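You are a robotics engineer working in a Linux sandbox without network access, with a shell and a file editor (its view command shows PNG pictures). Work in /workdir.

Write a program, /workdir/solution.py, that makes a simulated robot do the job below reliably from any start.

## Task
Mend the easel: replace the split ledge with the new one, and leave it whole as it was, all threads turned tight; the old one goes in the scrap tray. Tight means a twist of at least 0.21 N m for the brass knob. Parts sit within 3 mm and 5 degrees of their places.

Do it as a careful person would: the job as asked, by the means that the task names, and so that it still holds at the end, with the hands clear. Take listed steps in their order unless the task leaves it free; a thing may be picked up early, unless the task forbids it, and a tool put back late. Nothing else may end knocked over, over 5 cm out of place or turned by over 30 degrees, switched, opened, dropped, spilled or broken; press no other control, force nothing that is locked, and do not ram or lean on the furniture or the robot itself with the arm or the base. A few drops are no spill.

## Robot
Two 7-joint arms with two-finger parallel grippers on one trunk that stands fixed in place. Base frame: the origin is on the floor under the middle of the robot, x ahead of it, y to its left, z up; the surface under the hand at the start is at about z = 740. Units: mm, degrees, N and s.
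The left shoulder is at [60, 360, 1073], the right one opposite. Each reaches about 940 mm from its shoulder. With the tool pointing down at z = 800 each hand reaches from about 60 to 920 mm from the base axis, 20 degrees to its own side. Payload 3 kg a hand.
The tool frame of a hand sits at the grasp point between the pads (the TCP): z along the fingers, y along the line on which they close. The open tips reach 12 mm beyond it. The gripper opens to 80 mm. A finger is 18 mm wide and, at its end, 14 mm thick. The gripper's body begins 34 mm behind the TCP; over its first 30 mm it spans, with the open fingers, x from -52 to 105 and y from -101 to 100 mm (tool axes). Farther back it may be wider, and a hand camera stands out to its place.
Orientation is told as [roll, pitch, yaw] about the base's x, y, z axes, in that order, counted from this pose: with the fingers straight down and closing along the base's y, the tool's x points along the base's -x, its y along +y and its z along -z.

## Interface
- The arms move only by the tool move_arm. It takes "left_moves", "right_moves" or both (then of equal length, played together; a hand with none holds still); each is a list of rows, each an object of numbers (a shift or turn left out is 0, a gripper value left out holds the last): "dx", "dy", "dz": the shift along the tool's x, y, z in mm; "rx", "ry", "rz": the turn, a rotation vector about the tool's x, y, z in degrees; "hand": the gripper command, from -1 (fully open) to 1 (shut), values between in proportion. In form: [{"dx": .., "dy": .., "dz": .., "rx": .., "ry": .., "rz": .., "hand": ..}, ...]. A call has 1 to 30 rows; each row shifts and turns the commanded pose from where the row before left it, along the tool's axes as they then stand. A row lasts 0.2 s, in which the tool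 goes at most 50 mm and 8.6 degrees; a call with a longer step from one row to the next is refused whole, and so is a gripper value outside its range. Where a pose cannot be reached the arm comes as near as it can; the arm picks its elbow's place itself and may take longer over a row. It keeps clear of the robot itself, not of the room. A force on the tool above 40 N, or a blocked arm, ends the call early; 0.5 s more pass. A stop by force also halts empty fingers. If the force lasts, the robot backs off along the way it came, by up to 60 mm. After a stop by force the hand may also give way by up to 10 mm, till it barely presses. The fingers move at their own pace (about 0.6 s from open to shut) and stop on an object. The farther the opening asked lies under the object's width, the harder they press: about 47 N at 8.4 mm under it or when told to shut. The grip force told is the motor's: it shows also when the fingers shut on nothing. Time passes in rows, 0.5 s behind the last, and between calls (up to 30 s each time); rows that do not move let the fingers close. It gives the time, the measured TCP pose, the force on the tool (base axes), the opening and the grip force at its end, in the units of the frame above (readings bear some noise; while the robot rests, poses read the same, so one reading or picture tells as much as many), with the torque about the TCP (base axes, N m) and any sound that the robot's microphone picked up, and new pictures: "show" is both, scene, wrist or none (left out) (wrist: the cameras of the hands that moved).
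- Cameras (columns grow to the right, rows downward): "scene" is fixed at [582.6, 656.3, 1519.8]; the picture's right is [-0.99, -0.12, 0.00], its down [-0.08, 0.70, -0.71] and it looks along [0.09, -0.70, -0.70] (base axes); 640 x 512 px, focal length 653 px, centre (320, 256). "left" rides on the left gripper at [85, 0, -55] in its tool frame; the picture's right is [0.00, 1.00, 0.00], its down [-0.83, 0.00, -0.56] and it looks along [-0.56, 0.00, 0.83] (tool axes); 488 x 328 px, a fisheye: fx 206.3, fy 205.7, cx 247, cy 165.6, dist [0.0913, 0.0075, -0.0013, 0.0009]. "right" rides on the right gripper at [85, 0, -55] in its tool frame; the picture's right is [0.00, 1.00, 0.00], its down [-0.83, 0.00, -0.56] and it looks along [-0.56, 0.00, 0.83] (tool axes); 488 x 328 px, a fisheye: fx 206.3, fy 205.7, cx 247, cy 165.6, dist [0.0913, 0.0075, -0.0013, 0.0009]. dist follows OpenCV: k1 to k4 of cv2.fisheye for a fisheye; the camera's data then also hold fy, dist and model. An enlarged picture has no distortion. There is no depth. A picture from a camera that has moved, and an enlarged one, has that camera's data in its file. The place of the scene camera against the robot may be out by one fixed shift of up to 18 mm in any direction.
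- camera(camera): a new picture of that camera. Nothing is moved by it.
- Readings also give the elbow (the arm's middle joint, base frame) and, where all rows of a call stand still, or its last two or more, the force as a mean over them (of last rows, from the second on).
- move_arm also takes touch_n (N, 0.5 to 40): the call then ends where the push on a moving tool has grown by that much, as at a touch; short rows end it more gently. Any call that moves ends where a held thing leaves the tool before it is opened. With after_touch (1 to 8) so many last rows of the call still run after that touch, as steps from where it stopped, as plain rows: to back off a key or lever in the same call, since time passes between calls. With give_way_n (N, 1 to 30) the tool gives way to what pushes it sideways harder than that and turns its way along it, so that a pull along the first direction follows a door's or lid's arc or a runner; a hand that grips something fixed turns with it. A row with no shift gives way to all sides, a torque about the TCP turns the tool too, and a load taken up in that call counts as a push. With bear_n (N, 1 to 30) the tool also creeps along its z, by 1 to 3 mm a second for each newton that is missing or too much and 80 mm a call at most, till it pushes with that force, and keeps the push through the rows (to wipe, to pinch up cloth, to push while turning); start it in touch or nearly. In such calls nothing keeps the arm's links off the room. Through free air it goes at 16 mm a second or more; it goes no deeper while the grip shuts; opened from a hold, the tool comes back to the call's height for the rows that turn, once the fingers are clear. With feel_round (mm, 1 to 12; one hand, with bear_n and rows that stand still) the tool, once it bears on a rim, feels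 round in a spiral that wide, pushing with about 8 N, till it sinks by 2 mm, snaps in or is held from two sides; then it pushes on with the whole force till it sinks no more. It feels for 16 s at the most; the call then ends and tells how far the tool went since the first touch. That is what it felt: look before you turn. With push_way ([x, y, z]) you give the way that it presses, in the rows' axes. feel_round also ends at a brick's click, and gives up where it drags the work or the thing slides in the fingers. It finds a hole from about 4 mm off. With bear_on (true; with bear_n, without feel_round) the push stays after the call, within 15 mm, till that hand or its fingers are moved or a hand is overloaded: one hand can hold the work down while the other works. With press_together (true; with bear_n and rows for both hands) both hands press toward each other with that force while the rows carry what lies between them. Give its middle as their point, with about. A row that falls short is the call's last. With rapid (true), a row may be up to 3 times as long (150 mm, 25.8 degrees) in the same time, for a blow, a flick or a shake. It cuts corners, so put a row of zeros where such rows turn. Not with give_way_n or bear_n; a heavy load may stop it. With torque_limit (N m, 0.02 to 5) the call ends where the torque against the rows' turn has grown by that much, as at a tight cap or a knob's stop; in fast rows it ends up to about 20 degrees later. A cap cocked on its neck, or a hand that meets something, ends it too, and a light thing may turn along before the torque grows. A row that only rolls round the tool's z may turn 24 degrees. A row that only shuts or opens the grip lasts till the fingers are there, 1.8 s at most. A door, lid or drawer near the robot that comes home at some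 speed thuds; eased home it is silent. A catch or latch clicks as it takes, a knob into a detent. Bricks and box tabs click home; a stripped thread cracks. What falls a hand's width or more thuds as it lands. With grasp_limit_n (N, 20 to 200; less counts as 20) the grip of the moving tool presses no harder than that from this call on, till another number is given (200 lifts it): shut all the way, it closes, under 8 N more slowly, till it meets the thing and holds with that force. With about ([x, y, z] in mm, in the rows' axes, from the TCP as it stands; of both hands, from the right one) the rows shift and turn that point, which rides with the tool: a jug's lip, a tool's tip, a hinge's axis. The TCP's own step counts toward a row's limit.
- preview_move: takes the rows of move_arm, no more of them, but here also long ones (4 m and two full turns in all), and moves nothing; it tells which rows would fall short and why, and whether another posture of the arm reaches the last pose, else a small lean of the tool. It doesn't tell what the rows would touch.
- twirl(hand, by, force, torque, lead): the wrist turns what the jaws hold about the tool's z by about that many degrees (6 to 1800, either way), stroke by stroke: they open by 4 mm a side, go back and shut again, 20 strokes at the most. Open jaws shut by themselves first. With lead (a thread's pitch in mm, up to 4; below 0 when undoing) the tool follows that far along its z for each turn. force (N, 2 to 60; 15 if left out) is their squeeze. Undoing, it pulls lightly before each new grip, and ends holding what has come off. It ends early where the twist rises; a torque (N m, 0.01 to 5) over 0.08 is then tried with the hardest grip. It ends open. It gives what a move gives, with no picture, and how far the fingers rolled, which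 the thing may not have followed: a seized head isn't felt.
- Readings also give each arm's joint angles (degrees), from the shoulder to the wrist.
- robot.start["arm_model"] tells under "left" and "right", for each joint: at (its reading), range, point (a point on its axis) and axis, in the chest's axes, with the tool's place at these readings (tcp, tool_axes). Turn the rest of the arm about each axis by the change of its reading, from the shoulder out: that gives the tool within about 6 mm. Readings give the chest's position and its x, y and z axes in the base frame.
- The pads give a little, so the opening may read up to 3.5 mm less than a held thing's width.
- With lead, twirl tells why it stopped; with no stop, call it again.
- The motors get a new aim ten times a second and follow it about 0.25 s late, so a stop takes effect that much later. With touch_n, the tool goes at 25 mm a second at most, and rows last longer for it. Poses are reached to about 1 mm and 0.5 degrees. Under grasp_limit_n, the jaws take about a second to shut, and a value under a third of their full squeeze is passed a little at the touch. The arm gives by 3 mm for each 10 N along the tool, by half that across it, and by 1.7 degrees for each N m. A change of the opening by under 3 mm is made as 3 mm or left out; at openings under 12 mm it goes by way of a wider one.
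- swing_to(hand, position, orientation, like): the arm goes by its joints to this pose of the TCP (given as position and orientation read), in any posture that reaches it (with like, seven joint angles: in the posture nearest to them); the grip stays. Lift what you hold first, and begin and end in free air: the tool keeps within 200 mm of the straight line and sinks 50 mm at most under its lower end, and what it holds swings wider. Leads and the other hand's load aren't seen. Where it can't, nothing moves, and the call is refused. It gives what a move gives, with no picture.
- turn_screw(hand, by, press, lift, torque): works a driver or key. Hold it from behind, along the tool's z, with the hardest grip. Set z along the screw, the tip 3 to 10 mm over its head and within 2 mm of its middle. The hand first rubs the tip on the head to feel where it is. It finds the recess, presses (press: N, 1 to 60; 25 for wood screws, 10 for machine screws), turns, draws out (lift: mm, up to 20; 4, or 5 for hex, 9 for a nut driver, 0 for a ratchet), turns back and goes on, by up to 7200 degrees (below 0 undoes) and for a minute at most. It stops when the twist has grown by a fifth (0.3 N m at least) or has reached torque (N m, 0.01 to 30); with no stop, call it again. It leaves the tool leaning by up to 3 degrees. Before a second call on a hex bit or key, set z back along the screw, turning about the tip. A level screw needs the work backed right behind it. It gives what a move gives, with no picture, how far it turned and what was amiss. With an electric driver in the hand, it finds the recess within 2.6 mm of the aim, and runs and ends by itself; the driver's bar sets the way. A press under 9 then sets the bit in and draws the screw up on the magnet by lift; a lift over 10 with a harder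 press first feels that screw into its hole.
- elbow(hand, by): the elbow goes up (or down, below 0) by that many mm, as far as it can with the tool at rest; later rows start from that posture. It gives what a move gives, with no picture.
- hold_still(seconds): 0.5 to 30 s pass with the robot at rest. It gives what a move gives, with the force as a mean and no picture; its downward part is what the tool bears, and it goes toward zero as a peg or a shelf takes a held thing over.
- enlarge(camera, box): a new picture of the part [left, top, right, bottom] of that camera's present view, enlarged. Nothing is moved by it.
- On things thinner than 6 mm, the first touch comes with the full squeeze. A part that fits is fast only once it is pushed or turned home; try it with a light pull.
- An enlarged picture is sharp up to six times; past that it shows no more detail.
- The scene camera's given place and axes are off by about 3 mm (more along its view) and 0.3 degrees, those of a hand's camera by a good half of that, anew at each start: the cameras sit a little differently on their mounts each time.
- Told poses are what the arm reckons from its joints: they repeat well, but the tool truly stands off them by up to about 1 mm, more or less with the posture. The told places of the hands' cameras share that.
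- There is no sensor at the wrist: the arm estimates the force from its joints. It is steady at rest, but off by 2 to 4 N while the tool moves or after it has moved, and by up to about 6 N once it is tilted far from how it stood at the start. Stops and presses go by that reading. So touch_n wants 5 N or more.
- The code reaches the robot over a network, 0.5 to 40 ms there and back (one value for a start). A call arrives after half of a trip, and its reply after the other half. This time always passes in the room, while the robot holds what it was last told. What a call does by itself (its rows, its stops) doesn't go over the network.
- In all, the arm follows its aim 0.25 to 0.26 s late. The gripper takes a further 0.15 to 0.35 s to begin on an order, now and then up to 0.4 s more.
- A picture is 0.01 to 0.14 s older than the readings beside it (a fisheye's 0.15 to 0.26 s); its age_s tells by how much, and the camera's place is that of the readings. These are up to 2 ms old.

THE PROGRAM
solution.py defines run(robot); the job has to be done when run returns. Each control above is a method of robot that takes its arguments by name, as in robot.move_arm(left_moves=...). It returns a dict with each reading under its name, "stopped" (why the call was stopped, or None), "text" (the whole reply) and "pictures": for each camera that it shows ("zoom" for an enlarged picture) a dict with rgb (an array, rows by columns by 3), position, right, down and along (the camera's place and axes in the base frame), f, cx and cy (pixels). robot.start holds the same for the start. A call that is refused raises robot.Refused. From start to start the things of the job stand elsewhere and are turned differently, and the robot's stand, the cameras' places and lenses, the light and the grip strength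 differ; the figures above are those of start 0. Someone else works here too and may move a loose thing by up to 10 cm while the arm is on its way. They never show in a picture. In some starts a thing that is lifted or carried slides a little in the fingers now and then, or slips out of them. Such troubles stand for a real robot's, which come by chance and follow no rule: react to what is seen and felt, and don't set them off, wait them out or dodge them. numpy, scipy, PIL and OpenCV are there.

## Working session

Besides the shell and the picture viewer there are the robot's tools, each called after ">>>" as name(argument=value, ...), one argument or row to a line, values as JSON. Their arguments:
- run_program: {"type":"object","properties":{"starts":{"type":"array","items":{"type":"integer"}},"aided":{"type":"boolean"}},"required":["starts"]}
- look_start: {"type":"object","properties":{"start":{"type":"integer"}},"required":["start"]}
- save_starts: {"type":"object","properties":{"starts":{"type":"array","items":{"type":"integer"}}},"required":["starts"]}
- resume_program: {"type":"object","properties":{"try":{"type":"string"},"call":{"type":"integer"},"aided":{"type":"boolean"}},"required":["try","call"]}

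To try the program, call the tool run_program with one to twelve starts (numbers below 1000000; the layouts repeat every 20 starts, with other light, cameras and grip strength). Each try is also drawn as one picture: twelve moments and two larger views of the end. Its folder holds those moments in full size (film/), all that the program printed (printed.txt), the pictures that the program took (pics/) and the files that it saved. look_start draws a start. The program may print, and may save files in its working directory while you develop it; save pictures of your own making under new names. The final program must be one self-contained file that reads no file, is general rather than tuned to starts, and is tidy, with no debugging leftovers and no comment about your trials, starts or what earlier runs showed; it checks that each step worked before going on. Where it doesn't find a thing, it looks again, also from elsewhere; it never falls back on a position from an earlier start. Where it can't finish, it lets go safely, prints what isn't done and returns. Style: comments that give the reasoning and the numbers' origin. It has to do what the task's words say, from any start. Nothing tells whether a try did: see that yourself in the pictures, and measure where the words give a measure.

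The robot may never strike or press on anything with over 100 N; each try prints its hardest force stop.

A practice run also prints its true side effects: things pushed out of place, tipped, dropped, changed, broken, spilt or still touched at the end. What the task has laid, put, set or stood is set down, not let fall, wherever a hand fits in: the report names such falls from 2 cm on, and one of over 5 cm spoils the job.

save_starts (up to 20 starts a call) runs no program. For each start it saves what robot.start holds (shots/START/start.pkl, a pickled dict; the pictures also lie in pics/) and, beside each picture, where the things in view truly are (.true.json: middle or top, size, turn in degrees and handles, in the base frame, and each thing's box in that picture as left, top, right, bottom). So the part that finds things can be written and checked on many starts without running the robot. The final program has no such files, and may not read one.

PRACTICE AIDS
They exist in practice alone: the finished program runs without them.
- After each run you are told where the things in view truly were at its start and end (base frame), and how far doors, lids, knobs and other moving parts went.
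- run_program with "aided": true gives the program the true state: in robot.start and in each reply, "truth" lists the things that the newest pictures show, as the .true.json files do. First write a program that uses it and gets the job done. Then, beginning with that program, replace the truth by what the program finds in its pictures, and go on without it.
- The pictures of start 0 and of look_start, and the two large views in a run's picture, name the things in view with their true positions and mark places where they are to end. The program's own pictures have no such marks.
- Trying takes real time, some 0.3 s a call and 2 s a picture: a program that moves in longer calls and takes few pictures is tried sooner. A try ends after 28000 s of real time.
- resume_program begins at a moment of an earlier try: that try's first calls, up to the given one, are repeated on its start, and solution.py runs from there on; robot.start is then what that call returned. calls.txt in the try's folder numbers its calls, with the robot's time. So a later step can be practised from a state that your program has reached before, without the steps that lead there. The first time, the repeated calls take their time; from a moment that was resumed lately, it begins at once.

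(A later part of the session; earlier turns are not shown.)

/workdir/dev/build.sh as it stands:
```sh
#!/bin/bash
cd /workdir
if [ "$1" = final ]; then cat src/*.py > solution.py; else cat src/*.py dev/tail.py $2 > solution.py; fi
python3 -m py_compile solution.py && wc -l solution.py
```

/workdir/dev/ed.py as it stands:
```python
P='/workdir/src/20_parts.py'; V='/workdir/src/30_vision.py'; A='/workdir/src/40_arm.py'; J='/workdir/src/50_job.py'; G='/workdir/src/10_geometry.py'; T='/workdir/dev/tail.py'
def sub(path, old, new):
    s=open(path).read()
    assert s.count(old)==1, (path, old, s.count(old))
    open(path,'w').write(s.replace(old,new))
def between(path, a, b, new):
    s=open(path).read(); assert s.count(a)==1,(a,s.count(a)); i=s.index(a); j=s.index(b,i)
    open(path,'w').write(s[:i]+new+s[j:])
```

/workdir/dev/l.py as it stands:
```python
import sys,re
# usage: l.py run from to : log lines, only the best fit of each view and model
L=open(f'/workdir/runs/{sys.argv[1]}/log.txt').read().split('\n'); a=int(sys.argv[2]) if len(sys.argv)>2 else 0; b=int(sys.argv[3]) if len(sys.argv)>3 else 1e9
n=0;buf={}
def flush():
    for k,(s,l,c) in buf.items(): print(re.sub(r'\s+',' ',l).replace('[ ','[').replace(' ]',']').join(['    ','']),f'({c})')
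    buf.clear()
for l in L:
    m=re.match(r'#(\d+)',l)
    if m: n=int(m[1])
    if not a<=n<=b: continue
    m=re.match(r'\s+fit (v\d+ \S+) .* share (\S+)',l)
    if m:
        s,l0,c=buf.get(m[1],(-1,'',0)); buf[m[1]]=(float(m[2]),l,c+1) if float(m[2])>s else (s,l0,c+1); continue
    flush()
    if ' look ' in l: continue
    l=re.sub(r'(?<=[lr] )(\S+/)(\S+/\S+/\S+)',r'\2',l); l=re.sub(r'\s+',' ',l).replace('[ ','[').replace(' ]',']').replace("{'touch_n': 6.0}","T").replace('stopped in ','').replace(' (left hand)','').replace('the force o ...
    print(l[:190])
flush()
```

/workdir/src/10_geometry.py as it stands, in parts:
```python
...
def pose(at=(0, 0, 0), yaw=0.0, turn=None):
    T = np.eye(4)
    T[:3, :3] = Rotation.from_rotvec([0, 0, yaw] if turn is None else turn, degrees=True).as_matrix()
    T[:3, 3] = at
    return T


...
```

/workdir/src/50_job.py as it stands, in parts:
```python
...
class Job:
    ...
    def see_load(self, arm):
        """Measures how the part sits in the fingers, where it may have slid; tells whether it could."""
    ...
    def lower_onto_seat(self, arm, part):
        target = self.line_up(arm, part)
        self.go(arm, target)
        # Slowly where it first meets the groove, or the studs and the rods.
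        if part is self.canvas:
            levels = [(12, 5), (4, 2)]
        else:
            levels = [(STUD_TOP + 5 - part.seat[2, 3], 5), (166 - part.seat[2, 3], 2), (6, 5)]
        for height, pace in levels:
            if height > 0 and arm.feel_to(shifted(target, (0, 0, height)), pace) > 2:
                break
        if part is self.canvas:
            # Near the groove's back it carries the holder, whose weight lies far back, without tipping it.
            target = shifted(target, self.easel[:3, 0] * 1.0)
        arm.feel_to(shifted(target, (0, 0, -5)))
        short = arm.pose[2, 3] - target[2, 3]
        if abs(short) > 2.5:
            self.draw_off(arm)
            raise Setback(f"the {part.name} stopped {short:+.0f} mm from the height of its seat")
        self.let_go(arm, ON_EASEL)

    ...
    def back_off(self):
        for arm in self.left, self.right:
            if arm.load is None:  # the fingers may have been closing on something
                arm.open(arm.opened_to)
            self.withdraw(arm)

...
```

```bash
cd /workdir/dev; cat > e20.py <<'E'
from ed import *
sub(J, '''        short = arm.pose[2, 3] - target[2, 3]
        if abs(short) > 2.5:
''', '''        if arm.pose[2, 3] - target[2, 3] > 2.5:  # it may have slid in the fingers on the way
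            self.see_load(arm)
        short = (arm.pose @ part.in_hand - self.easel @ part.seat)[2, 3]
        if abs(short) > 2.5:
''')
sub(J, '''            if arm.load is None:  # the fingers may have been closing on something
''', '''            if arm.load is None and arm.opening < arm.opened_to - 3:  # they may have closed on something
''')
sub(J, "# they may have closed on something", "# the fingers may have closed on something")
E
python3 e20.py; cd ..; dev/build.sh dev
```

```text
1762 solution.py
```

>>> run_program(
  starts=[108,119,4,2,16,24,14,114],
)

```text
start 108: the program ran to its end; ended at 484 s after 251 calls; force stops 0; side effects: none; picture: runs/036_start108/film.png
truly, at the start (base frame, mm): new ledge middle [703.0, 201.0, 760.0], turned -170.0 degrees; little canvas middle [653.0, 35.0, 844.0], turned -90.0 degrees; canvas holder middle [661.0, 35.0, 892.0], turned -90.0 degrees; crown bar middle [672.0, 35.0, 927.0], turned -90.0 degrees; brass knob middle [672.0, 90.0, 945.0], turned -90.0 degrees; brass knob middle [672.0, -20.0, 945.0], turned -90.0 degrees; split ledge middle [661.0, 35.0, 796.0], turned -90.0 degrees; easel scrap top [567.0, -200.0, 753.0], turned -90.0 degrees; scrap tray middle [567.0, -200.0, 763.0], turned -90.0 degrees
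truly, at the end (base frame, mm): new ledge middle [703.0, 201.0, 760.0], turned -170.0 degrees; little canvas middle [653.0, 36.0, 844.0], turned -89.0 degrees; canvas holder middle [662.0, 37.0, 892.0], turned -89.0 degrees; crown bar middle [673.0, 36.0, 927.0], turned -89.0 degrees; brass knob middle [825.0, 51.0, 754.0], turned -22.0 degrees; brass knob middle [673.0, -19.0, 945.0], turned -89.0 degrees; split ledge middle [662.0, 36.0, 796.0], turned -89.0 degrees; easel scrap top [567.0, -200.0, 753.0], turned -90.0 degrees; leaflet middle [945.0, 100.0, 873.0], turned -90.0 degrees; easel foot middle [668.0, 36.0, 845.0], turned -89.0 degrees; scrap tray middle [567.0, -200.0, 763.0], turned -90.0 degrees; repair job board middle [627.0, 35.0, 744.0], turned -90.0 degrees
rec new ledge 1 0.73 loo [31, 166, 11] [-0.0, -0.0, 1.0] #34
Trying again: the left knob slipped out of the fingers.
rec left knob 13 0.68 loo [153, 17, 6] [0.0, 1.0, 0.0] #235
Trying again: the hand had no room at the left knob.
Trying again: the hand had no room at the left knob.
Trying again: the hand had no room at the left knob.
Trying again: the hand had no room at the left knob.
Stopped, as the hand had no room at the left knob. Not done: take off the left knob; take off the right knob; take off the crown bar; take off the canvas holder; take off the canvas; lay the split ledge in the scrap tray; put on the new ledge; put on the canvas; put on the canvas holder; put on the crown bar; screw the left knob tight; screw the right knob tight; take the hand clear.
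real 507 cpu 116 calls 251 offs None

start 119: the program ran to its end; ended at 1524 s after 947 calls; force stops 0; side effects: none; picture: runs/036_start119/film.png
truly, at the start (base frame, mm): new ledge middle [579.0, 216.0, 760.0], turned -30.0 degrees; little canvas middle [603.0, 35.0, 844.0], turned -90.0 degrees; canvas holder middle [611.0, 35.0, 892.0], turned -90.0 degrees; crown bar middle [622.0, 35.0, 927.0], turned -90.0 degrees; brass knob middle [622.0, 90.0, 945.0], turned -90.0 degrees; brass knob middle [622.0, -20.0, 945.0], turned -90.0 degrees; split ledge middle [611.0, 35.0, 796.0], turned -90.0 degrees; easel scrap top [517.0, -200.0, 753.0], turned -90.0 degrees; scrap tray middle [517.0, -200.0, 763.0], turned -90.0 degrees; easel foot middle [617.0, 35.0, 845.0], turned -90.0 degrees; repair job board middle [577.0, 35.0, 744.0], turned -90.0 degrees
truly, at the end (base frame, mm): new ledge middle [610.0, 42.0, 796.0], turned -93.0 degrees; little canvas middle [602.0, 44.0, 844.0], turned -93.0 degrees; canvas holder middle [610.0, 42.0, 892.0], turned -93.0 degrees; crown bar middle [621.0, 41.0, 927.0], turned -93.0 degrees; brass knob middle [624.0, 96.0, 945.0], turned 126.0 degrees; brass knob middle [618.0, -14.0, 945.0], turned 138.0 degrees; split ledge middle [520.0, -199.0, 764.0], turned -90.0 degrees; easel scrap top [517.0, -198.0, 753.0], turned -90.0 degrees; scrap tray middle [517.0, -198.0, 763.0], turned -90.0 degrees; easel foot middle [616.0, 41.0, 845.0], turned -93.0 degrees; shirt tray middle [872.0, 555.0, 785.0], turned -90.0 degrees; yellow shirt middle [874.0, 559.0, 776.0], its own corners (two of the hem, then the upper outer ends) [[769.0, 544.0, 746.0], [858.0, 519.0, 746.0], [943.0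, 498.0, 752.0], [803.0, 615.0, 745.0]], the middle of its top edge [975.0, 609.0, 752.0], 21% lying open; leaflet middle [920.0, -53.0, 873.0], turned -103.0 degrees; repair job board middle [577.0, 37.0, 744.0], turned -90.0 degrees
rec new ledge 3 0.55 loo [-43, 182, 12] [0.0, 0.0, 1.0] #48
Trying again: the new ledge slipped out of the fingers.
rec new ledge 2 0.63 loo [-44, 182, 11] [-0.0, -0.0, 1.0] #381
Trying again: the new ledge sat badly in the fingers.
twist 0.11(24) 0.11(24) 0.00(24) 0.33(8) 0.37(8)
twist -0.13(24) 0.11(24) 0.32(8) 0.29(8)
The easel is mended, and the split ledge lies in the scrap tray.
real 2015 cpu 170 calls 947 offs [0.1, 0.1, 0.8, 1.3]

start 4: the program ran to its end; ended at 1361 s after 843 calls; force stops 0; side effects: none; picture: runs/036_start4/film.png
truly, at the start (base frame, mm): new ledge middle [721.0, 179.0, 760.0], turned 136.0 degrees; little canvas middle [703.0, -15.0, 844.0], turned -90.0 degrees; canvas holder middle [711.0, -15.0, 892.0], turned -90.0 degrees; crown bar middle [722.0, -15.0, 927.0], turned -90.0 degrees; brass knob middle [722.0, 40.0, 945.0], turned -90.0 degrees; brass knob middle [722.0, -70.0, 945.0], turned -90.0 degrees; split ledge middle [711.0, -15.0, 796.0], turned -90.0 degrees; easel scrap top [617.0, -250.0, 753.0], turned -90.0 degrees; scrap tray middle [617.0, -250.0, 763.0], turned -90.0 degrees
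truly, at the end (base frame, mm): new ledge middle [708.0, -15.0, 796.0], turned -97.0 degrees; little canvas middle [700.0, -13.0, 844.0], turned -97.0 degrees; canvas holder middle [708.0, -15.0, 892.0], turned -97.0 degrees; crown bar middle [717.0, -17.0, 927.0], turned -97.0 degrees; brass knob middle [725.0, 38.0, 945.0], turned 122.0 degrees; brass knob middle [712.0, -71.0, 945.0], turned 149.0 degrees; split ledge middle [619.0, -250.0, 764.0], turned -90.0 degrees; easel scrap top [617.0, -249.0, 753.0], turned -90.0 degrees; scrap tray middle [617.0, -249.0, 763.0], turned -90.0 degrees; easel foot middle [713.0, -16.0, 845.0], turned -97.0 degrees; shirt tray middle [972.0, 505.0, 785.0], turned -90.0 degrees; yellow shirt middle [974.0, 509.0, 776.0], its own corners (two of the hem, then the upper outer ends) [[869.0, 494.0, 746.0], [957.0, 470.0, 746.0], [1043.0, 448.0, 752.0], [903.0, 566.0, 745.0]], the middle of its top edge [1075.0, 560.0, 752.0], 21% lying open; leaflet middle [1043.0, 94.0, 873.0], turned -99.0 degrees; repair job board middle [677.0, -14.0, 744.0], turned -90.0 degrees
rec new ledge 1 0.58 loo [-2, 194, 12] [-0.0, -0.0, 1.0] #35
twist -0.01(24) 0.13(24) 0.36(8) 0.32(8)
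twist 0.38(8) 0.41(8)
The easel is mended, and the split ledge lies in the scrap tray.
real 1741 cpu 125 calls 843 offs [0.2, 0.8, 1.8, 1.6]

start 2: the program ran to its end; ended at 1375 s after 900 calls; force stops 0; side effects: none; picture: runs/036_start2/film.png
truly, at the start (base frame, mm): new ledge middle [582.0, 265.0, 760.0], turned -30.0 degrees; little canvas middle [552.0, 35.0, 844.0], turned -90.0 degrees; canvas holder middle [561.0, 35.0, 892.0], turned -90.0 degrees; crown bar middle [572.0, 35.0, 927.0], turned -90.0 degrees; brass knob middle [572.0, 90.0, 945.0], turned -90.0 degrees; brass knob middle [572.0, -20.0, 945.0], turned -90.0 degrees; split ledge middle [561.0, 35.0, 796.0], turned -90.0 degrees; easel scrap top [467.0, -200.0, 753.0], turned -90.0 degrees; scrap tray middle [467.0, -200.0, 763.0], turned -90.0 degrees; leaflet middle [868.0, -21.0, 873.0], turned -81.0 degrees
truly, at the end (base frame, mm): new ledge middle [561.0, 36.0, 796.0], turned -93.0 degrees; little canvas middle [553.0, 37.0, 844.0], turned -93.0 degrees; canvas holder middle [561.0, 36.0, 892.0], turned -93.0 degrees; crown bar middle [572.0, 33.0, 927.0], turned -94.0 degrees; brass knob middle [575.0, 89.0, 945.0], turned 132.0 degrees; brass knob middle [568.0, -21.0, 945.0], turned -43.0 degrees; split ledge middle [471.0, -198.0, 764.0], turned -90.0 degrees; easel scrap top [468.0, -199.0, 753.0], turned -90.0 degrees; scrap tray middle [468.0, -199.0, 763.0], turned -90.0 degrees; shirt tray middle [822.0, 555.0, 785.0], turned -90.0 degrees; yellow shirt middle [824.0, 559.0, 776.0], its own corners (two of the hem, then the upper outer ends) [[718.0, 544.0, 746.0], [807.0, 519.0, 746.0], [893.0, 498.0, 752.0], [753.0, 615.0, 745.0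]], the middle of its top edge [925.0, 610.0, 752.0], 21% lying open; easel foot middle [567.0, 34.0, 845.0], turned -93.0 degrees; repair job board middle [527.0, 36.0, 744.0], turned -90.0 degrees; leaflet middle [868.0, -21.0, 873.0], turned -81.0 degrees
rec new ledge 1 0.67 loo [9, 229, 11] [-0.0, 0.0, 1.0] #33
twist -0.01(24) 0.10(24) 0.01(24) 0.29(8) 0.34(8)
twist 0.01(24) 0.11(24) 0.30(8) 0.35(8)
The easel is mended, and the split ledge lies in the scrap tray.
real 1761 cpu 103 calls 900 offs [0.0, 1.1, 1.1, 0.9]

start 16: the program ran to its end; ended at 1384 s after 903 calls; force stops 0; side effects: none; picture: runs/036_start16/film.png
truly, at the start (base frame, mm): new ledge middle [609.0, 200.0, 760.0], turned 90.0 degrees; little canvas middle [503.0, 35.0, 844.0], turned -90.0 degrees; canvas holder middle [511.0, 35.0, 892.0], turned -90.0 degrees; crown bar middle [522.0, 35.0, 927.0], turned -90.0 degrees; brass knob middle [522.0, 90.0, 945.0], turned -90.0 degrees; brass knob middle [522.0, -20.0, 945.0], turned -90.0 degrees; split ledge middle [511.0, 35.0, 796.0], turned -90.0 degrees; easel scrap top [417.0, -200.0, 753.0], turned -90.0 degrees; scrap tray middle [417.0, -200.0, 763.0], turned -90.0 degrees; leaflet middle [821.0, 142.0, 873.0], turned -100.0 degrees; easel foot middle [517.0, 35.0, 845.0], turned -90.0 degrees
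truly, at the end (base frame, mm): new ledge middle [508.0, 41.0, 796.0], turned -89.0 degrees; little canvas middle [500.0, 42.0, 844.0], turned -89.0 degrees; canvas holder middle [508.0, 41.0, 892.0], turned -89.0 degrees; crown bar middle [519.0, 40.0, 927.0], turned -89.0 degrees; brass knob middle [518.0, 96.0, 945.0], turned 139.0 degrees; brass knob middle [519.0, -14.0, 945.0], turned 144.0 degrees; split ledge middle [420.0, -200.0, 764.0], turned -90.0 degrees; easel scrap top [417.0, -199.0, 753.0], turned -90.0 degrees; scrap tray middle [417.0, -199.0, 763.0], turned -90.0 degrees; easel foot middle [513.0, 41.0, 845.0], turned -89.0 degrees; leaflet middle [821.0, 142.0, 873.0], turned -100.0 degrees; shirt tray middle [772.0, 555.0, 785.0], turned -90.0 degrees; yellow shirt middle [774.0, 559.0, 776.0], its own corners (two of the hem, then the upper outer ends) [[669.0, 544.0, 746.0], [758.0, 519.0, 746.0], [843.0, 498.0, 752.0], [703.0, 615.0, 745.0]], the middle of its top edge [875.0, 609.0, 752.0], 21% lying open; repair job board middle [477.0, 36.0, 744.0], turned -90.0 degrees
rec new ledge 1 0.71 loo [88, 165, 9] [0.0, 0.0, 1.0] #35
twist -0.04(24) 0.01(24) 0.02(24) 0.33(8) 0.29(8)
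twist -0.02(24) 0.19(24) 0.38(8) 0.43(8)
The easel is mended, and the split ledge lies in the scrap tray.
real 1728 cpu 87 calls 903 offs [0.3, 1.6, 0.3, 0.7]

start 24: the program ran to its end; ended at 1404 s after 848 calls; force stops 0; side effects: none; picture: runs/036_start24/film.png
truly, at the start (base frame, mm): new ledge middle [721.0, 179.0, 760.0], turned 136.0 degrees; little canvas middle [703.0, -15.0, 844.0], turned -90.0 degrees; canvas holder middle [711.0, -15.0, 892.0], turned -90.0 degrees; crown bar middle [722.0, -15.0, 927.0], turned -90.0 degrees; brass knob middle [722.0, 40.0, 945.0], turned -90.0 degrees; brass knob middle [722.0, -70.0, 945.0], turned -90.0 degrees; split ledge middle [711.0, -15.0, 796.0], turned -90.0 degrees; easel scrap top [617.0, -250.0, 753.0], turned -90.0 degrees; scrap tray middle [617.0, -250.0, 763.0], turned -90.0 degrees
truly, at the end (base frame, mm): new ledge middle [723.0, -9.0, 796.0], turned -96.0 degrees; little canvas middle [715.0, -8.0, 844.0], turned -96.0 degrees; canvas holder middle [722.0, -8.0, 892.0], turned -96.0 degrees; crown bar middle [733.0, -11.0, 927.0], turned -96.0 degrees; brass knob middle [738.0, 45.0, 945.0], turned -66.0 degrees; brass knob middle [727.0, -65.0, 945.0], turned 153.0 degrees; split ledge middle [622.0, -252.0, 764.0], turned -90.0 degrees; easel scrap top [617.0, -250.0, 753.0], turned -90.0 degrees; scrap tray middle [617.0, -250.0, 763.0], turned -90.0 degrees; easel foot middle [728.0, -9.0, 845.0], turned -96.0 degrees; shirt tray middle [972.0, 505.0, 785.0], turned -90.0 degrees; yellow shirt middle [974.0, 509.0, 776.0], its own corners (two of the hem, then the upper outer ends) [[869.0, 494.0, 746.0], [957.0, 470.0, 746.0], [1043.0, 448.0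, 752.0], [903.0, 566.0, 745.0]], the middle of its top edge [1075.0, 560.0, 752.0], 21% lying open; leaflet middle [1043.0, 94.0, 873.0], turned -99.0 degrees; repair job board middle [677.0, -15.0, 744.0], turned -90.0 degrees
rec new ledge 1 0.69 loo [-2, 194, 11] [0.0, -0.0, 1.0] #35
Trying again: the split ledge slipped out of the fingers.
rec split ledge 0 0 on  [-12, 0, 81] [-0.0, 0.0, 1.0] #342
Trying again: the new ledge slipped out of the fingers.
rec new ledge 1 0.66 loo [-22, 225, 12] [-0.0, -0.0, 1.0] #384
Trying again: the new ledge sat badly in the fingers.
twist 0.18(24) 0.38(8) 0.36(8)
twist 0.24(22) 0.34(8)
The easel is mended, and the split ledge lies in the scrap tray.
real 1778 cpu 167 calls 848 offs [1.0, 0.3, 1.8, 0.7, 0.3]

start 14: the program ran to its end; ended at 1473 s after 955 calls; force stops 0; side effects: none; picture: runs/036_start14/film.png
truly, at the start (base frame, mm): new ledge middle [646.0, 102.0, 759.0], turned 74.0 degrees; little canvas middle [502.0, 35.0, 844.0], turned -90.0 degrees; canvas holder middle [511.0, 35.0, 892.0], turned -90.0 degrees; crown bar middle [522.0, 35.0, 927.0], turned -90.0 degrees; brass knob middle [522.0, 90.0, 945.0], turned -90.0 degrees; brass knob middle [522.0, -20.0, 945.0], turned -90.0 degrees; split ledge middle [511.0, 35.0, 796.0], turned -90.0 degrees; easel scrap top [417.0, -200.0, 753.0], turned -90.0 degrees; leaflet middle [840.0, -46.0, 873.0], turned -97.0 degrees
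truly, at the end (base frame, mm): new ledge middle [516.0, 42.0, 796.0], turned -97.0 degrees; little canvas middle [509.0, 44.0, 844.0], turned -97.0 degrees; canvas holder middle [516.0, 42.0, 892.0], turned -98.0 degrees; crown bar middle [526.0, 39.0, 927.0], turned -98.0 degrees; brass knob middle [534.0, 95.0, 945.0], turned 130.0 degrees; brass knob middle [519.0, -14.0, 945.0], turned 141.0 degrees; split ledge middle [424.0, -199.0, 764.0], turned -90.0 degrees; easel scrap top [418.0, -200.0, 753.0], turned -90.0 degrees; scrap tray middle [418.0, -200.0, 763.0], turned -90.0 degrees; easel foot middle [522.0, 41.0, 845.0], turned -98.0 degrees; shirt tray middle [772.0, 555.0, 785.0], turned -90.0 degrees; yellow shirt middle [774.0, 559.0, 776.0], its own corners (two of the hem, then the upper outer ends) [[668.0, 544.0, 746.0], [757.0, 519.0, 746.0], [843.0, 498.0, 752.0], [703.0, 615.0, 745.0]], the middle of its top edge [875.0, 610.0, 752.0], 21% lying open; repair job board middle [478.0, 35.0, 744.0], turned -90.0 degrees; leaflet middle [840.0, -46.0, 873.0], turned -97.0 degrees
rec new ledge 1 0.67 loo [124, 66, 12] [0.2, 0.1, 1.0] #36
Trying again: the left knob slipped out of the fingers.
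rec left knob 1 0.91 loo [11, 382, 12] [-0.0, -0.0, 1.0] #137
Trying again: the new ledge sat badly in the fingers.
Trying again: the crown bar slipped out of the fingers.
rec crown bar 1 0.85 loo [-151, 147, 5] [0.0, 0.0, 1.0] #510
twist -0.03(24) 0.18(24) 0.27(8) 0.37(8)
twist 0.10(24) 0.07(24) 0.31(8) 0.32(8)
The easel is mended, and the split ledge lies in the scrap tray.
real 1890 cpu 110 calls 955 offs [0.4, 1.0, 0.7, 0.3]

start 114: the program ran to its end; ended at 842 s after 451 calls; force stops 0; side effects: none; picture: runs/036_start114/film.png
truly, at the start (base frame, mm): new ledge middle [646.0, 102.0, 759.0], turned 74.0 degrees; little canvas middle [502.0, 35.0, 844.0], turned -90.0 degrees; canvas holder middle [511.0, 35.0, 892.0], turned -90.0 degrees; crown bar middle [522.0, 35.0, 927.0], turned -90.0 degrees; brass knob middle [522.0, 90.0, 945.0], turned -90.0 degrees; brass knob middle [522.0, -20.0, 945.0], turned -90.0 degrees; split ledge middle [511.0, 35.0, 796.0], turned -90.0 degrees; easel scrap top [417.0, -200.0, 753.0], turned -90.0 degrees
truly, at the end (base frame, mm): new ledge middle [443.0, 150.0, 769.0], turned -100.0 degrees; little canvas middle [362.0, 35.0, 794.0], turned -90.0 degrees; canvas holder middle [371.0, 366.0, 756.0], turned -90.0 degrees; crown bar middle [362.0, 196.0, 755.0], turned -90.0 degrees; brass knob middle [532.0, 416.0, 761.0], turned 169.0 degrees; brass knob middle [452.0, 416.0, 761.0], turned -2.0 degrees; split ledge middle [422.0, -200.0, 764.0], turned -90.0 degrees; easel scrap top [417.0, -200.0, 753.0], turned -90.0 degrees; scrap tray middle [417.0, -200.0, 763.0], turned -90.0 degrees; easel foot middle [518.0, 31.0, 845.0], turned -88.0 degrees; repair job board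 middle [477.0, 35.0, 744.0], turned -90.0 degrees; leaflet middle [840.0, -46.0, 873.0], turned -97.0 degrees
rec new ledge 4 0.56 loo [124, 66, 12] [0.2, 0.1, 1.0] #53
Trying again: the new ledge slipped out of the fingers.
rec new ledge 2 0.0 los [-75, 109, 161] [0.0, 0.0, 1.0] #428
Trying again: the left arm fell short of its aim.
rec new ledge 2 0.0 los [-75, 110, 161] [0.0, 0.0, 1.0] #448
Trying again: the left arm fell short of its aim.
rec new ledge 0 0 on  [-75, 110, 161] [0.0, 0.0, 1.0] #449
Trying again: the left arm fell short of its aim.
Trying again: the left arm fell short of its aim.
Stopped, as the left arm fell short of its aim. Not done: put on the new ledge; put on the canvas; put on the canvas holder; put on the crown bar; screw the left knob tight; screw the right knob tight; take the hand clear.
real 913 cpu 172 calls 451 offs [inf, inf, -1.0, -1.0, -1.0]
```

```bash
cd /workdir && ls && python3 dev/l.py 036_start114 395 460 | cut -c1-260
```

```text
__pycache__
dev
pics
runs
shots
solution.py
src
src_021
src_026
src_027
src_029
src_034
start0
#395 686s l pick/clasp/set_fingers [480.3 255.1 777.] [-1.7 0.6 -179.5] F[-0.9 1.8 0.9] Tz 0.21 w29.2 g35.9 q7 -129 
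#396 687s l withdraw/rise/move [479.9 254.5 828.1] [-1.6 0.6 -179.5] F[0.3 1.9 -0.8] Tz -0.06 w29.2 g36.5 q7 -140 
#397 688s l go/travel/move [471.1 217. 828.6] [-1.7 0.6 -164.4] F[-0.5 1.6 -1.5] Tz 0.0 w29.2 g36.0 q7 -122 
#398 690s l go/travel/move [470.8 217.4 931.8] [-1.2 0.4 -164.] F[-0.6 0.4 -1.8] Tz 0.01 w29.2 g35.9 q7 -153 
#399 692s l go/travel/move [423.6 27.9 932.5] [-0.3 -0.1 -88.3] F[0.4 2. -1.6] Tz 0.09 w29.1 g36.0 q7 -62 
#400 694s l go/travel/move [424.1 29.2 991.3] [0.1 0. -87.8] F[0.8 1.9 -0.2] Tz -0.24 w29.1 g36.0 q7 -60 
     fit v401 EASEL [523.88 31.6 749.4] [0. 0. 2.41] share 0.66 moved [-0.24 -0.59 0.] (1)
     fit v401 RODS [524.01 31.54 749.4] [0. 0. 2.36] share 0.66 moved [0.13 -0.06 0.] (1)
== see_load left
     fit v402 LEDGE [445.7 20.73 961.65] [1.27 -0.08 2.2] share 0.60 moved [1.27 -1.56 -2.65] (28)
 ends v402 LEDGE 0.82
 in hand [-1.89 1.2 2.52] [-0. 1.27 0.]
== park left
#403 699s l go/travel/move [433.1 146.6 929.4] [0.1 -0.8 -88.7] F[-0.5 1.7 -0.3] Tz 0.03 w0.0 g27.4 q7 -76 STOP row 6: the held thing left the tool; the commanded pose is now the measured on
!! park Setback('the new ledge slipped out of the fingers')
!! put_on Setback('the new ledge slipped out of the fingers')
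#404 700s l back_off/open/set_fingers [433.1 146.6 929.5] [0.1 -0.7 -88.7] F[-0.5 1.5 -0.2] Tz 0.06 w48.3 g0.1 q7 -76 
== put_on new ledge
== recover left new ledge
== check_seat left new ledge
#405 701s l go/travel/move [432.6 146.2 975.4] [0.2 -0.8 -88.7] F[-0.1 -0.1 -0.8] Tz -0.03 w48.3 g0.0 q7 -79 
#406 703s l go/travel/move [494.7 29.6 1014.7] [-0.2 0. -87.5] F[0.1 1.5 -0.2] Tz -0.18 w48.3 g0.1 q7 -41 
     fit v407 EASEL [524.21 30.73 749.4] [0. 0. 2.4] share 0.47 moved [0.2 -0.8 0.] (3)
     fit v407 LEDGE [522.07 30.55 785.4] [0. 0. 2.17] share 0.10 moved [-2.14 -0.18 0.] (1)
#408 709s l go/travel/move [554.4 33. 1014.] [-0.1 0. -87.6] F[0.1 0.7 -0.5] Tz 0.01 w48.3 g0.0 q7 -39 
     fit v409 EASEL [525.42 32.51 749.4] [0. 0. 1.78] share 0.46 moved [1.21 1.77 0.] (3)
     fit v409 LEDGE [525.58 34.56 785.4] [0. 0. 2.38] share 0.17 moved [0.16 2.05 0.] (1)
 off inf
#410 714s l go/travel/move [494.9 31.1 1014.] [0.1 0. -88.2] F[0. 1. -1.1] Tz 0.0 w48.3 g0.1 q7 -42 
     fit v411 EASEL [523.29 31.04 749.4] [0. 0. 2.36] share 0.64 moved [-2.13 -1.46 0.] (3)
     fit v411 LEDGE [490.38 34.59 778.1] [126.21 2.33 -126.21] share 0.50 moved [0.08 -0.45 0.] (104)
#412 733s l go/travel/move [479.4 34.5 928.] [0. 0.2 -90.] F[-0.9 1.9 0.] Tz 0.07 w48.3 g0.1 q7 -34 
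#414 734s l go/travel/move [479.9 34.5 975.4] [0.2 0.1 -90.] F[0.7 0.2 -1.1] Tz -0.13 w48.3 g0.1 q7 -40 
#415 737s l go/travel/move [478.7 34.3 975.5] [0. 0. -0.1] F[-0.5 1.6 -0.5] Tz -0.13 w48.3 g0.1 q7 44 
#416 738s l go/travel/move [479.1 33.9 929.9] [0. 0. -0.2] F[-0.7 1.8 0.4] Tz 0.12 w48.3 g0.1 q7 50 
     fit v413 LEDGE [470.8 35.23 788.22] [-2.52 178.54 -3.05] share 0.29 moved [0.5 1.08 0.28] (14)
 ends v413 LEDGE 0.51
 ends v417 LEDGE 0.00
     fit v413 LEDGE [448.02 49.98 779.09] [-1.14 86.84 2.01] share 0.27 moved [-0.47 -2.21 -2.79] (1)
 ends v413 LEDGE 0.28
     fit v413 LEDGE [453.35 14.73 778.44] [171.81 3.73 -6.62] share 0.20 moved [-0.08 0.55 -0.68] (1)
 ends v413 LEDGE 0.13
     fit v413 LEDGE [482.51 35.68 803.53] [1.36 -88.32 1.94] share 0.19 moved [-0.02 0.03 0.36] (1)
 ends v413 LEDGE 0.20
 confirm new ledge guess [-32.93 4.93 29.89] [-126.43 -0. 127.62] -> [-33.26 6.03 31.68] [125.15 -0.84 -128.92] share 0.00 borne True
#418 752s l go/travel/move [479.4 34.3 975.8] [0. 0. -0.2] F[-0.7 0.2 -1.5] Tz -0.02 w48.3 g0.1 q7 44 
#419 755s l go/travel/move [507.8 35.4 1045.2] [0. -0.2 -90.1] F[0.2 2.1 0.1] Tz -0.08 w48.3 g0.0 q7 -49 
#421 758s l go/travel/move [507.6 35.8 1045.2] [0.1 0.1 0.4] F[-0.4 1.7 -0.1] Tz -0.04 w48.3 g0.1 q7 40 
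     fit v420 LEDGE [495.44 26.25 945.57] [-132.3 -0.04 -121.5] share 0.32 moved [0.96 1.35 -2.97] (15)
 ends v420 LEDGE 0.60
 ends v422 LEDGE 0.05
     fit v420 LEDGE [495.51 18.78 945.47] [-132.39 -0.15 -121.65] share 0.28 moved [-0.01 -0. 0.02] (1)
 ends v420 LEDGE 0.47
 ends v422 LEDGE 0.06
     fit v420 LEDGE [495.56 12.03 945.38] [-132.46 -0.27 -121.73] share 0.30 moved [-0.07 -0.03 0.09] (1)
 ends v420 LEDGE 0.46
 ends v422 LEDGE 0.02
 confirm new ledge guess [-4.62 4.59 164.85] [0.47 -0.09 -0.03] -> [-6.7 5.7 161.36] [4.53 6.22 0.65] share 0.00 borne False
#423 773s l go/travel/move [475. -59.8 975.4] [0.1 0.2 -90.2] F[-0.2 0.8 -0.7] Tz 0.09 w48.3 g0.0 q7 -23 
#424 774s l go/travel/move [474.7 -60.5 953.6] [0.1 -0.2 -90.] F[-1. 0.9 0.9] Tz 0.11 w48.3 g0.1 q7 -22 
#426 775s l go/travel/move [474.5 -61. 975.6] [0.1 -0.2 -90.1] F[-0.7 1.3 -0.7] Tz -0.18 w48.3 g0.1 q7 -23 
#427 777s l go/travel/move [475.5 -59.9 975.4] [0. 0.3 -19.5] F[0.1 1.4 -0.6] Tz -0.19 w48.3 g0.0 q7 40 
#428 778s l go/travel/move [475.7 -59.8 974.5] [0. 0.3 -19.1] F[-0.8 1.6 0.8] Tz -0.09 w48.3 g0.1 q7 41 
!! recover Setback('the left arm fell short of its aim')
['left_joint angles: [-5.1, 22.1, 53.8, 115.0, -21.8, 53.9, 40.9]', 'left hand out of reach, approached as far as the arm can: row 1 (row 1: the arm would meet the other arm; short by 18.0 m
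!! put_on Setback('the left arm fell short of its aim')
['left_joint angles: [-5.1, 22.1, 53.8, 115.0, -21.8, 53.9, 40.9]', 'left hand out of reach, approached as far as the arm can: row 1 (row 1: the arm would meet the other arm; short by 18.0 m
== put_on new ledge
== recover left new ledge
== check_seat left new ledge
#429 781s l go/travel/move [493.4 30. 1014.2] [0.4 -0.1 -87.5] F[-1.5 0.2 -1.5] Tz 0.22 w48.3 g0.0 q7 -39 
     fit v430 EASEL [523.98 31.51 749.4] [0. 0. 2.56] share 0.46 moved [0.69 0.47 0.] (3)
     fit v430 LEDGE [521.98 31.32 785.4] [0. 0. 2.1] share 0.11 moved [-2. -0.19 0.] (1)
#431 785s l go/travel/move [553.4 33. 1014.1] [-0.4 0.3 -87.5] F[0.2 0.8 -1.2] Tz 0.09 w48.3 g0.0 q7 -37 
     fit v432 EASEL [525.12 32.52 749.4] [0. 0. 1.75] share 0.46 moved [1.13 1.01 0.] (3)
     fit v432 LEDGE [525.38 34.6 785.4] [0. 0. 2.16] share 0.17 moved [0.27 2.07 0.] (1)
 off inf
#433 789s l go/travel/move [495.2 31.4 1013.9] [0. -0.3 -88.1] F[0. 0. 0.3] Tz 0.06 w48.3 g0.0 q7 -39 
     fit v434 EASEL [523.3 30.57 749.4] [0. 0. 2.29] share 0.64 moved [-1.82 -1.95 0.] (3)
     fit v434 LEDGE [490.18 34.61 778.1] [126.19 2.38 -126.19] share 0.50 moved [-0.12 0.04 0.] (106)
#435 803s l go/travel/move [479.2 32.1 927.9] [0.2 0.1 -90.1] F[-0.5 1.6 -0.4] Tz 0.05 w48.3 g0.0 q7 -32 
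#437 804s l go/travel/move [479.1 31.9 975.7] [0.2 0.1 -90.1] F[-1.2 -0.3 -0.3] Tz 0.05 w48.3 g0.0 q7 -38 
#438 807s l go/travel/move [479.6 32.2 976.1] [0. 0. -0.1] F[-0.1 1.2 -1.3] Tz 0.0 w48.3 g0.1 q7 44 
#439 808s l go/travel/move [478.5 31.3 929.6] [0. 0. -0.2] F[-0.4 1.7 -0.6] Tz 0.09 w48.3 g0.1 q7 52 
     fit v436 LEDGE [486.97 32.89 769.43] [120.41 1.32 -130.61] share 0.32 moved [-3.25 0.5 -7.41] (15)
 ends v436 LEDGE 0.20
     fit v436 LEDGE [468.75 46.99 785.98] [126.35 2.33 -125.77] share 0.23 moved [0.22 0.41 1.85] (2)
 ends v436 LEDGE 0.08
 confirm new ledge guess [-32.97 3.14 27.44] [-127.06 -0.45 126.64] -> [-35.11 4.26 22.87] [123.48 -0.26 -130.81] share 0.00 borne False
#441 820s l go/travel/move [479.6 31.6 975.6] [0. 0. -0.1] F[-0.8 1. 0.1] Tz -0.23 w48.3 g0.1 q7 45 
#442 823s l go/travel/move [457.9 -60.4 975.7] [0. 0. -89.8] F[-0.6 0.8 -0.8] Tz 0.07 w48.3 g0.0 q7 -22 
#443 824s l go/travel/move [457.6 -60.2 953.5] [0. 0. -90.1] F[1.7 1.8 -0.3] Tz 0.13 w48.3 g0.0 q7 -21 
#445 827s l go/travel/move [457.7 -60. 953.7] [-0.2 0. -6.7] F[0.7 1.6 -0.7] Tz -0.06 w48.3 g0.0 q7 54 
#446 828s l go/travel/move [458. -59.9 918.2] [0.2 0.2 0.] F[-0.1 0. 0.7] Tz 0.1 w48.3 g0.0 q7 63 
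     fit v444 LEDGE [453.87 -57.25 778.77] [67.9 70.71 -67.26] share 0.23 moved [-3.04 -1.08 -2.45] (14)
 ends v444 LEDGE 0.07
     fit v444 LEDGE [454.79 -57.18 782.01] [70.51 66.72 -63.37] share 0.23 moved [0.92 0.07 3.24] (2)
 ends v444 LEDGE 0.02
     fit v444 LEDGE [481.17 -55.93 778.61] [67.9 71.26 -67.81] share 0.16 moved [1.54 0.08 -1.01] (1)
 ends v444 LEDGE 0.01
 confirm new ledge guess [-68.34 -75.35 53.9] [60.52 -62.65 71.4] -> [-68.64 -74.84 52.39] [58.99 -57.85 74.84] share 0.00 borne True
#448 839s l go/travel/move [457.5 -59.8 949.5] [0.2 0.1 -0.1] F[-0.4 0.8 -0.5] Tz -0.16 w48.3 g0.1 q7 61 
!! recover Setback('the left arm fell short of its aim')
['left_joint angles: [-1.0, 20.8, 49.7, 119.0, -21.0, 49.4, 60.8]', 'left hand out of reach, approached as far as the arm can: row 2 (row 2: the arm would meet the other arm; short by 26.0 m
!! put_on Setback('the left arm fell short of its aim')
['left_joint angles: [-1.0, 20.8, 49.7, 119.0, -21.0, 49.4, 60.8]', 'left hand out of reach, approached as far as the arm can: row 2 (row 2: the arm would meet the other arm; short by 26.0 m
== put_on new ledge
== recover left new ledge
== check_seat left new ledge
#449 840s l go/travel/move [457.6 -59.9 949.5] [0.2 0.1 -0.1] F[-0.4 0.8 -0.6] Tz -0.16 w48.3 g0.2 q7 61 
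!! check_seat Setback('the left arm fell short of its aim')
['left_joint angles: [-1.0, 20.8, 49.7, 118.9, -21.0, 49.4, 60.8]', 'left hand out of reach, approached as far as the arm can: row 1 (row 1: the arm would meet the other arm; short by 22.0 m
 off None
!! recover Setback('the left arm fell short of its aim')
['left_joint angles: [-1.0, 20.8, 49.7, 118.9, -21.0, 49.4, 60.8]', 'left hand out of reach, approached as far as the arm can: row 1 (row 1: the arm would meet the other arm; short by 22.0 m
!! put_on Setback('the left arm fell short of its aim')
['left_joint angles: [-1.0, 20.8, 49.7, 118.9, -21.0, 49.4, 60.8]', 'left hand out of reach, approached as far as the arm can: row 1 (row 1: the arm would meet the other arm; short by 22.0 m
== put_on new ledge
== check_seat left new ledge
#450 841s l go/travel/move [457.6 -59.9 949.5] [0.2 0.1 -0.1] F[-0.6 0.9 -0.4] Tz -0.16 w48.3 g0.0 q7 61 
!! check_seat Setback('the left arm fell short of its aim')
['left_joint angles: [-1.0, 20.8, 49.7, 119.0, -21.0, 49.4, 60.8]', 'left hand out of reach, approached as far as the arm can: row 1 (row 1: the arm would meet the other arm; short by 22.0 m
 off None
!! put_on Setback('the left arm fell short of its aim')
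['left_joint angles: [-1.0, 20.8, 49.7, 119.0, -21.0, 49.4, 60.8]', 'left hand out of reach, approached as far as the arm can: row 1 (row 1: the arm would meet the other arm; short by 22.0 m
== put_on new ledge
== check_seat left new ledge
#451 842s l go/travel/move [457.6 -59.8 949.5] [0.2 0.1 -0.1] F[-0.5 1. -0.6] Tz -0.16 w48.3 g0.0 q7 61 
!! check_seat Setback('the left arm fell short of its aim')
['left_joint angles: [-1.0, 20.8, 49.7, 119.0, -21.0, 49.4, 60.8]', 'left hand out of reach, approached as far as the arm can: row 1 (row 1: the arm would meet the other arm; short by 22.0 m
 off None
!! put_on Setback('the left arm fell short of its aim')
['left_joint angles: [-1.0, 20.8, 49.7, 119.0, -21.0, 49.4, 60.8]', 'left hand out of reach, approached as far as the arm can: row 1 (row 1: the arm would meet the other arm; short by 22.0 m
```

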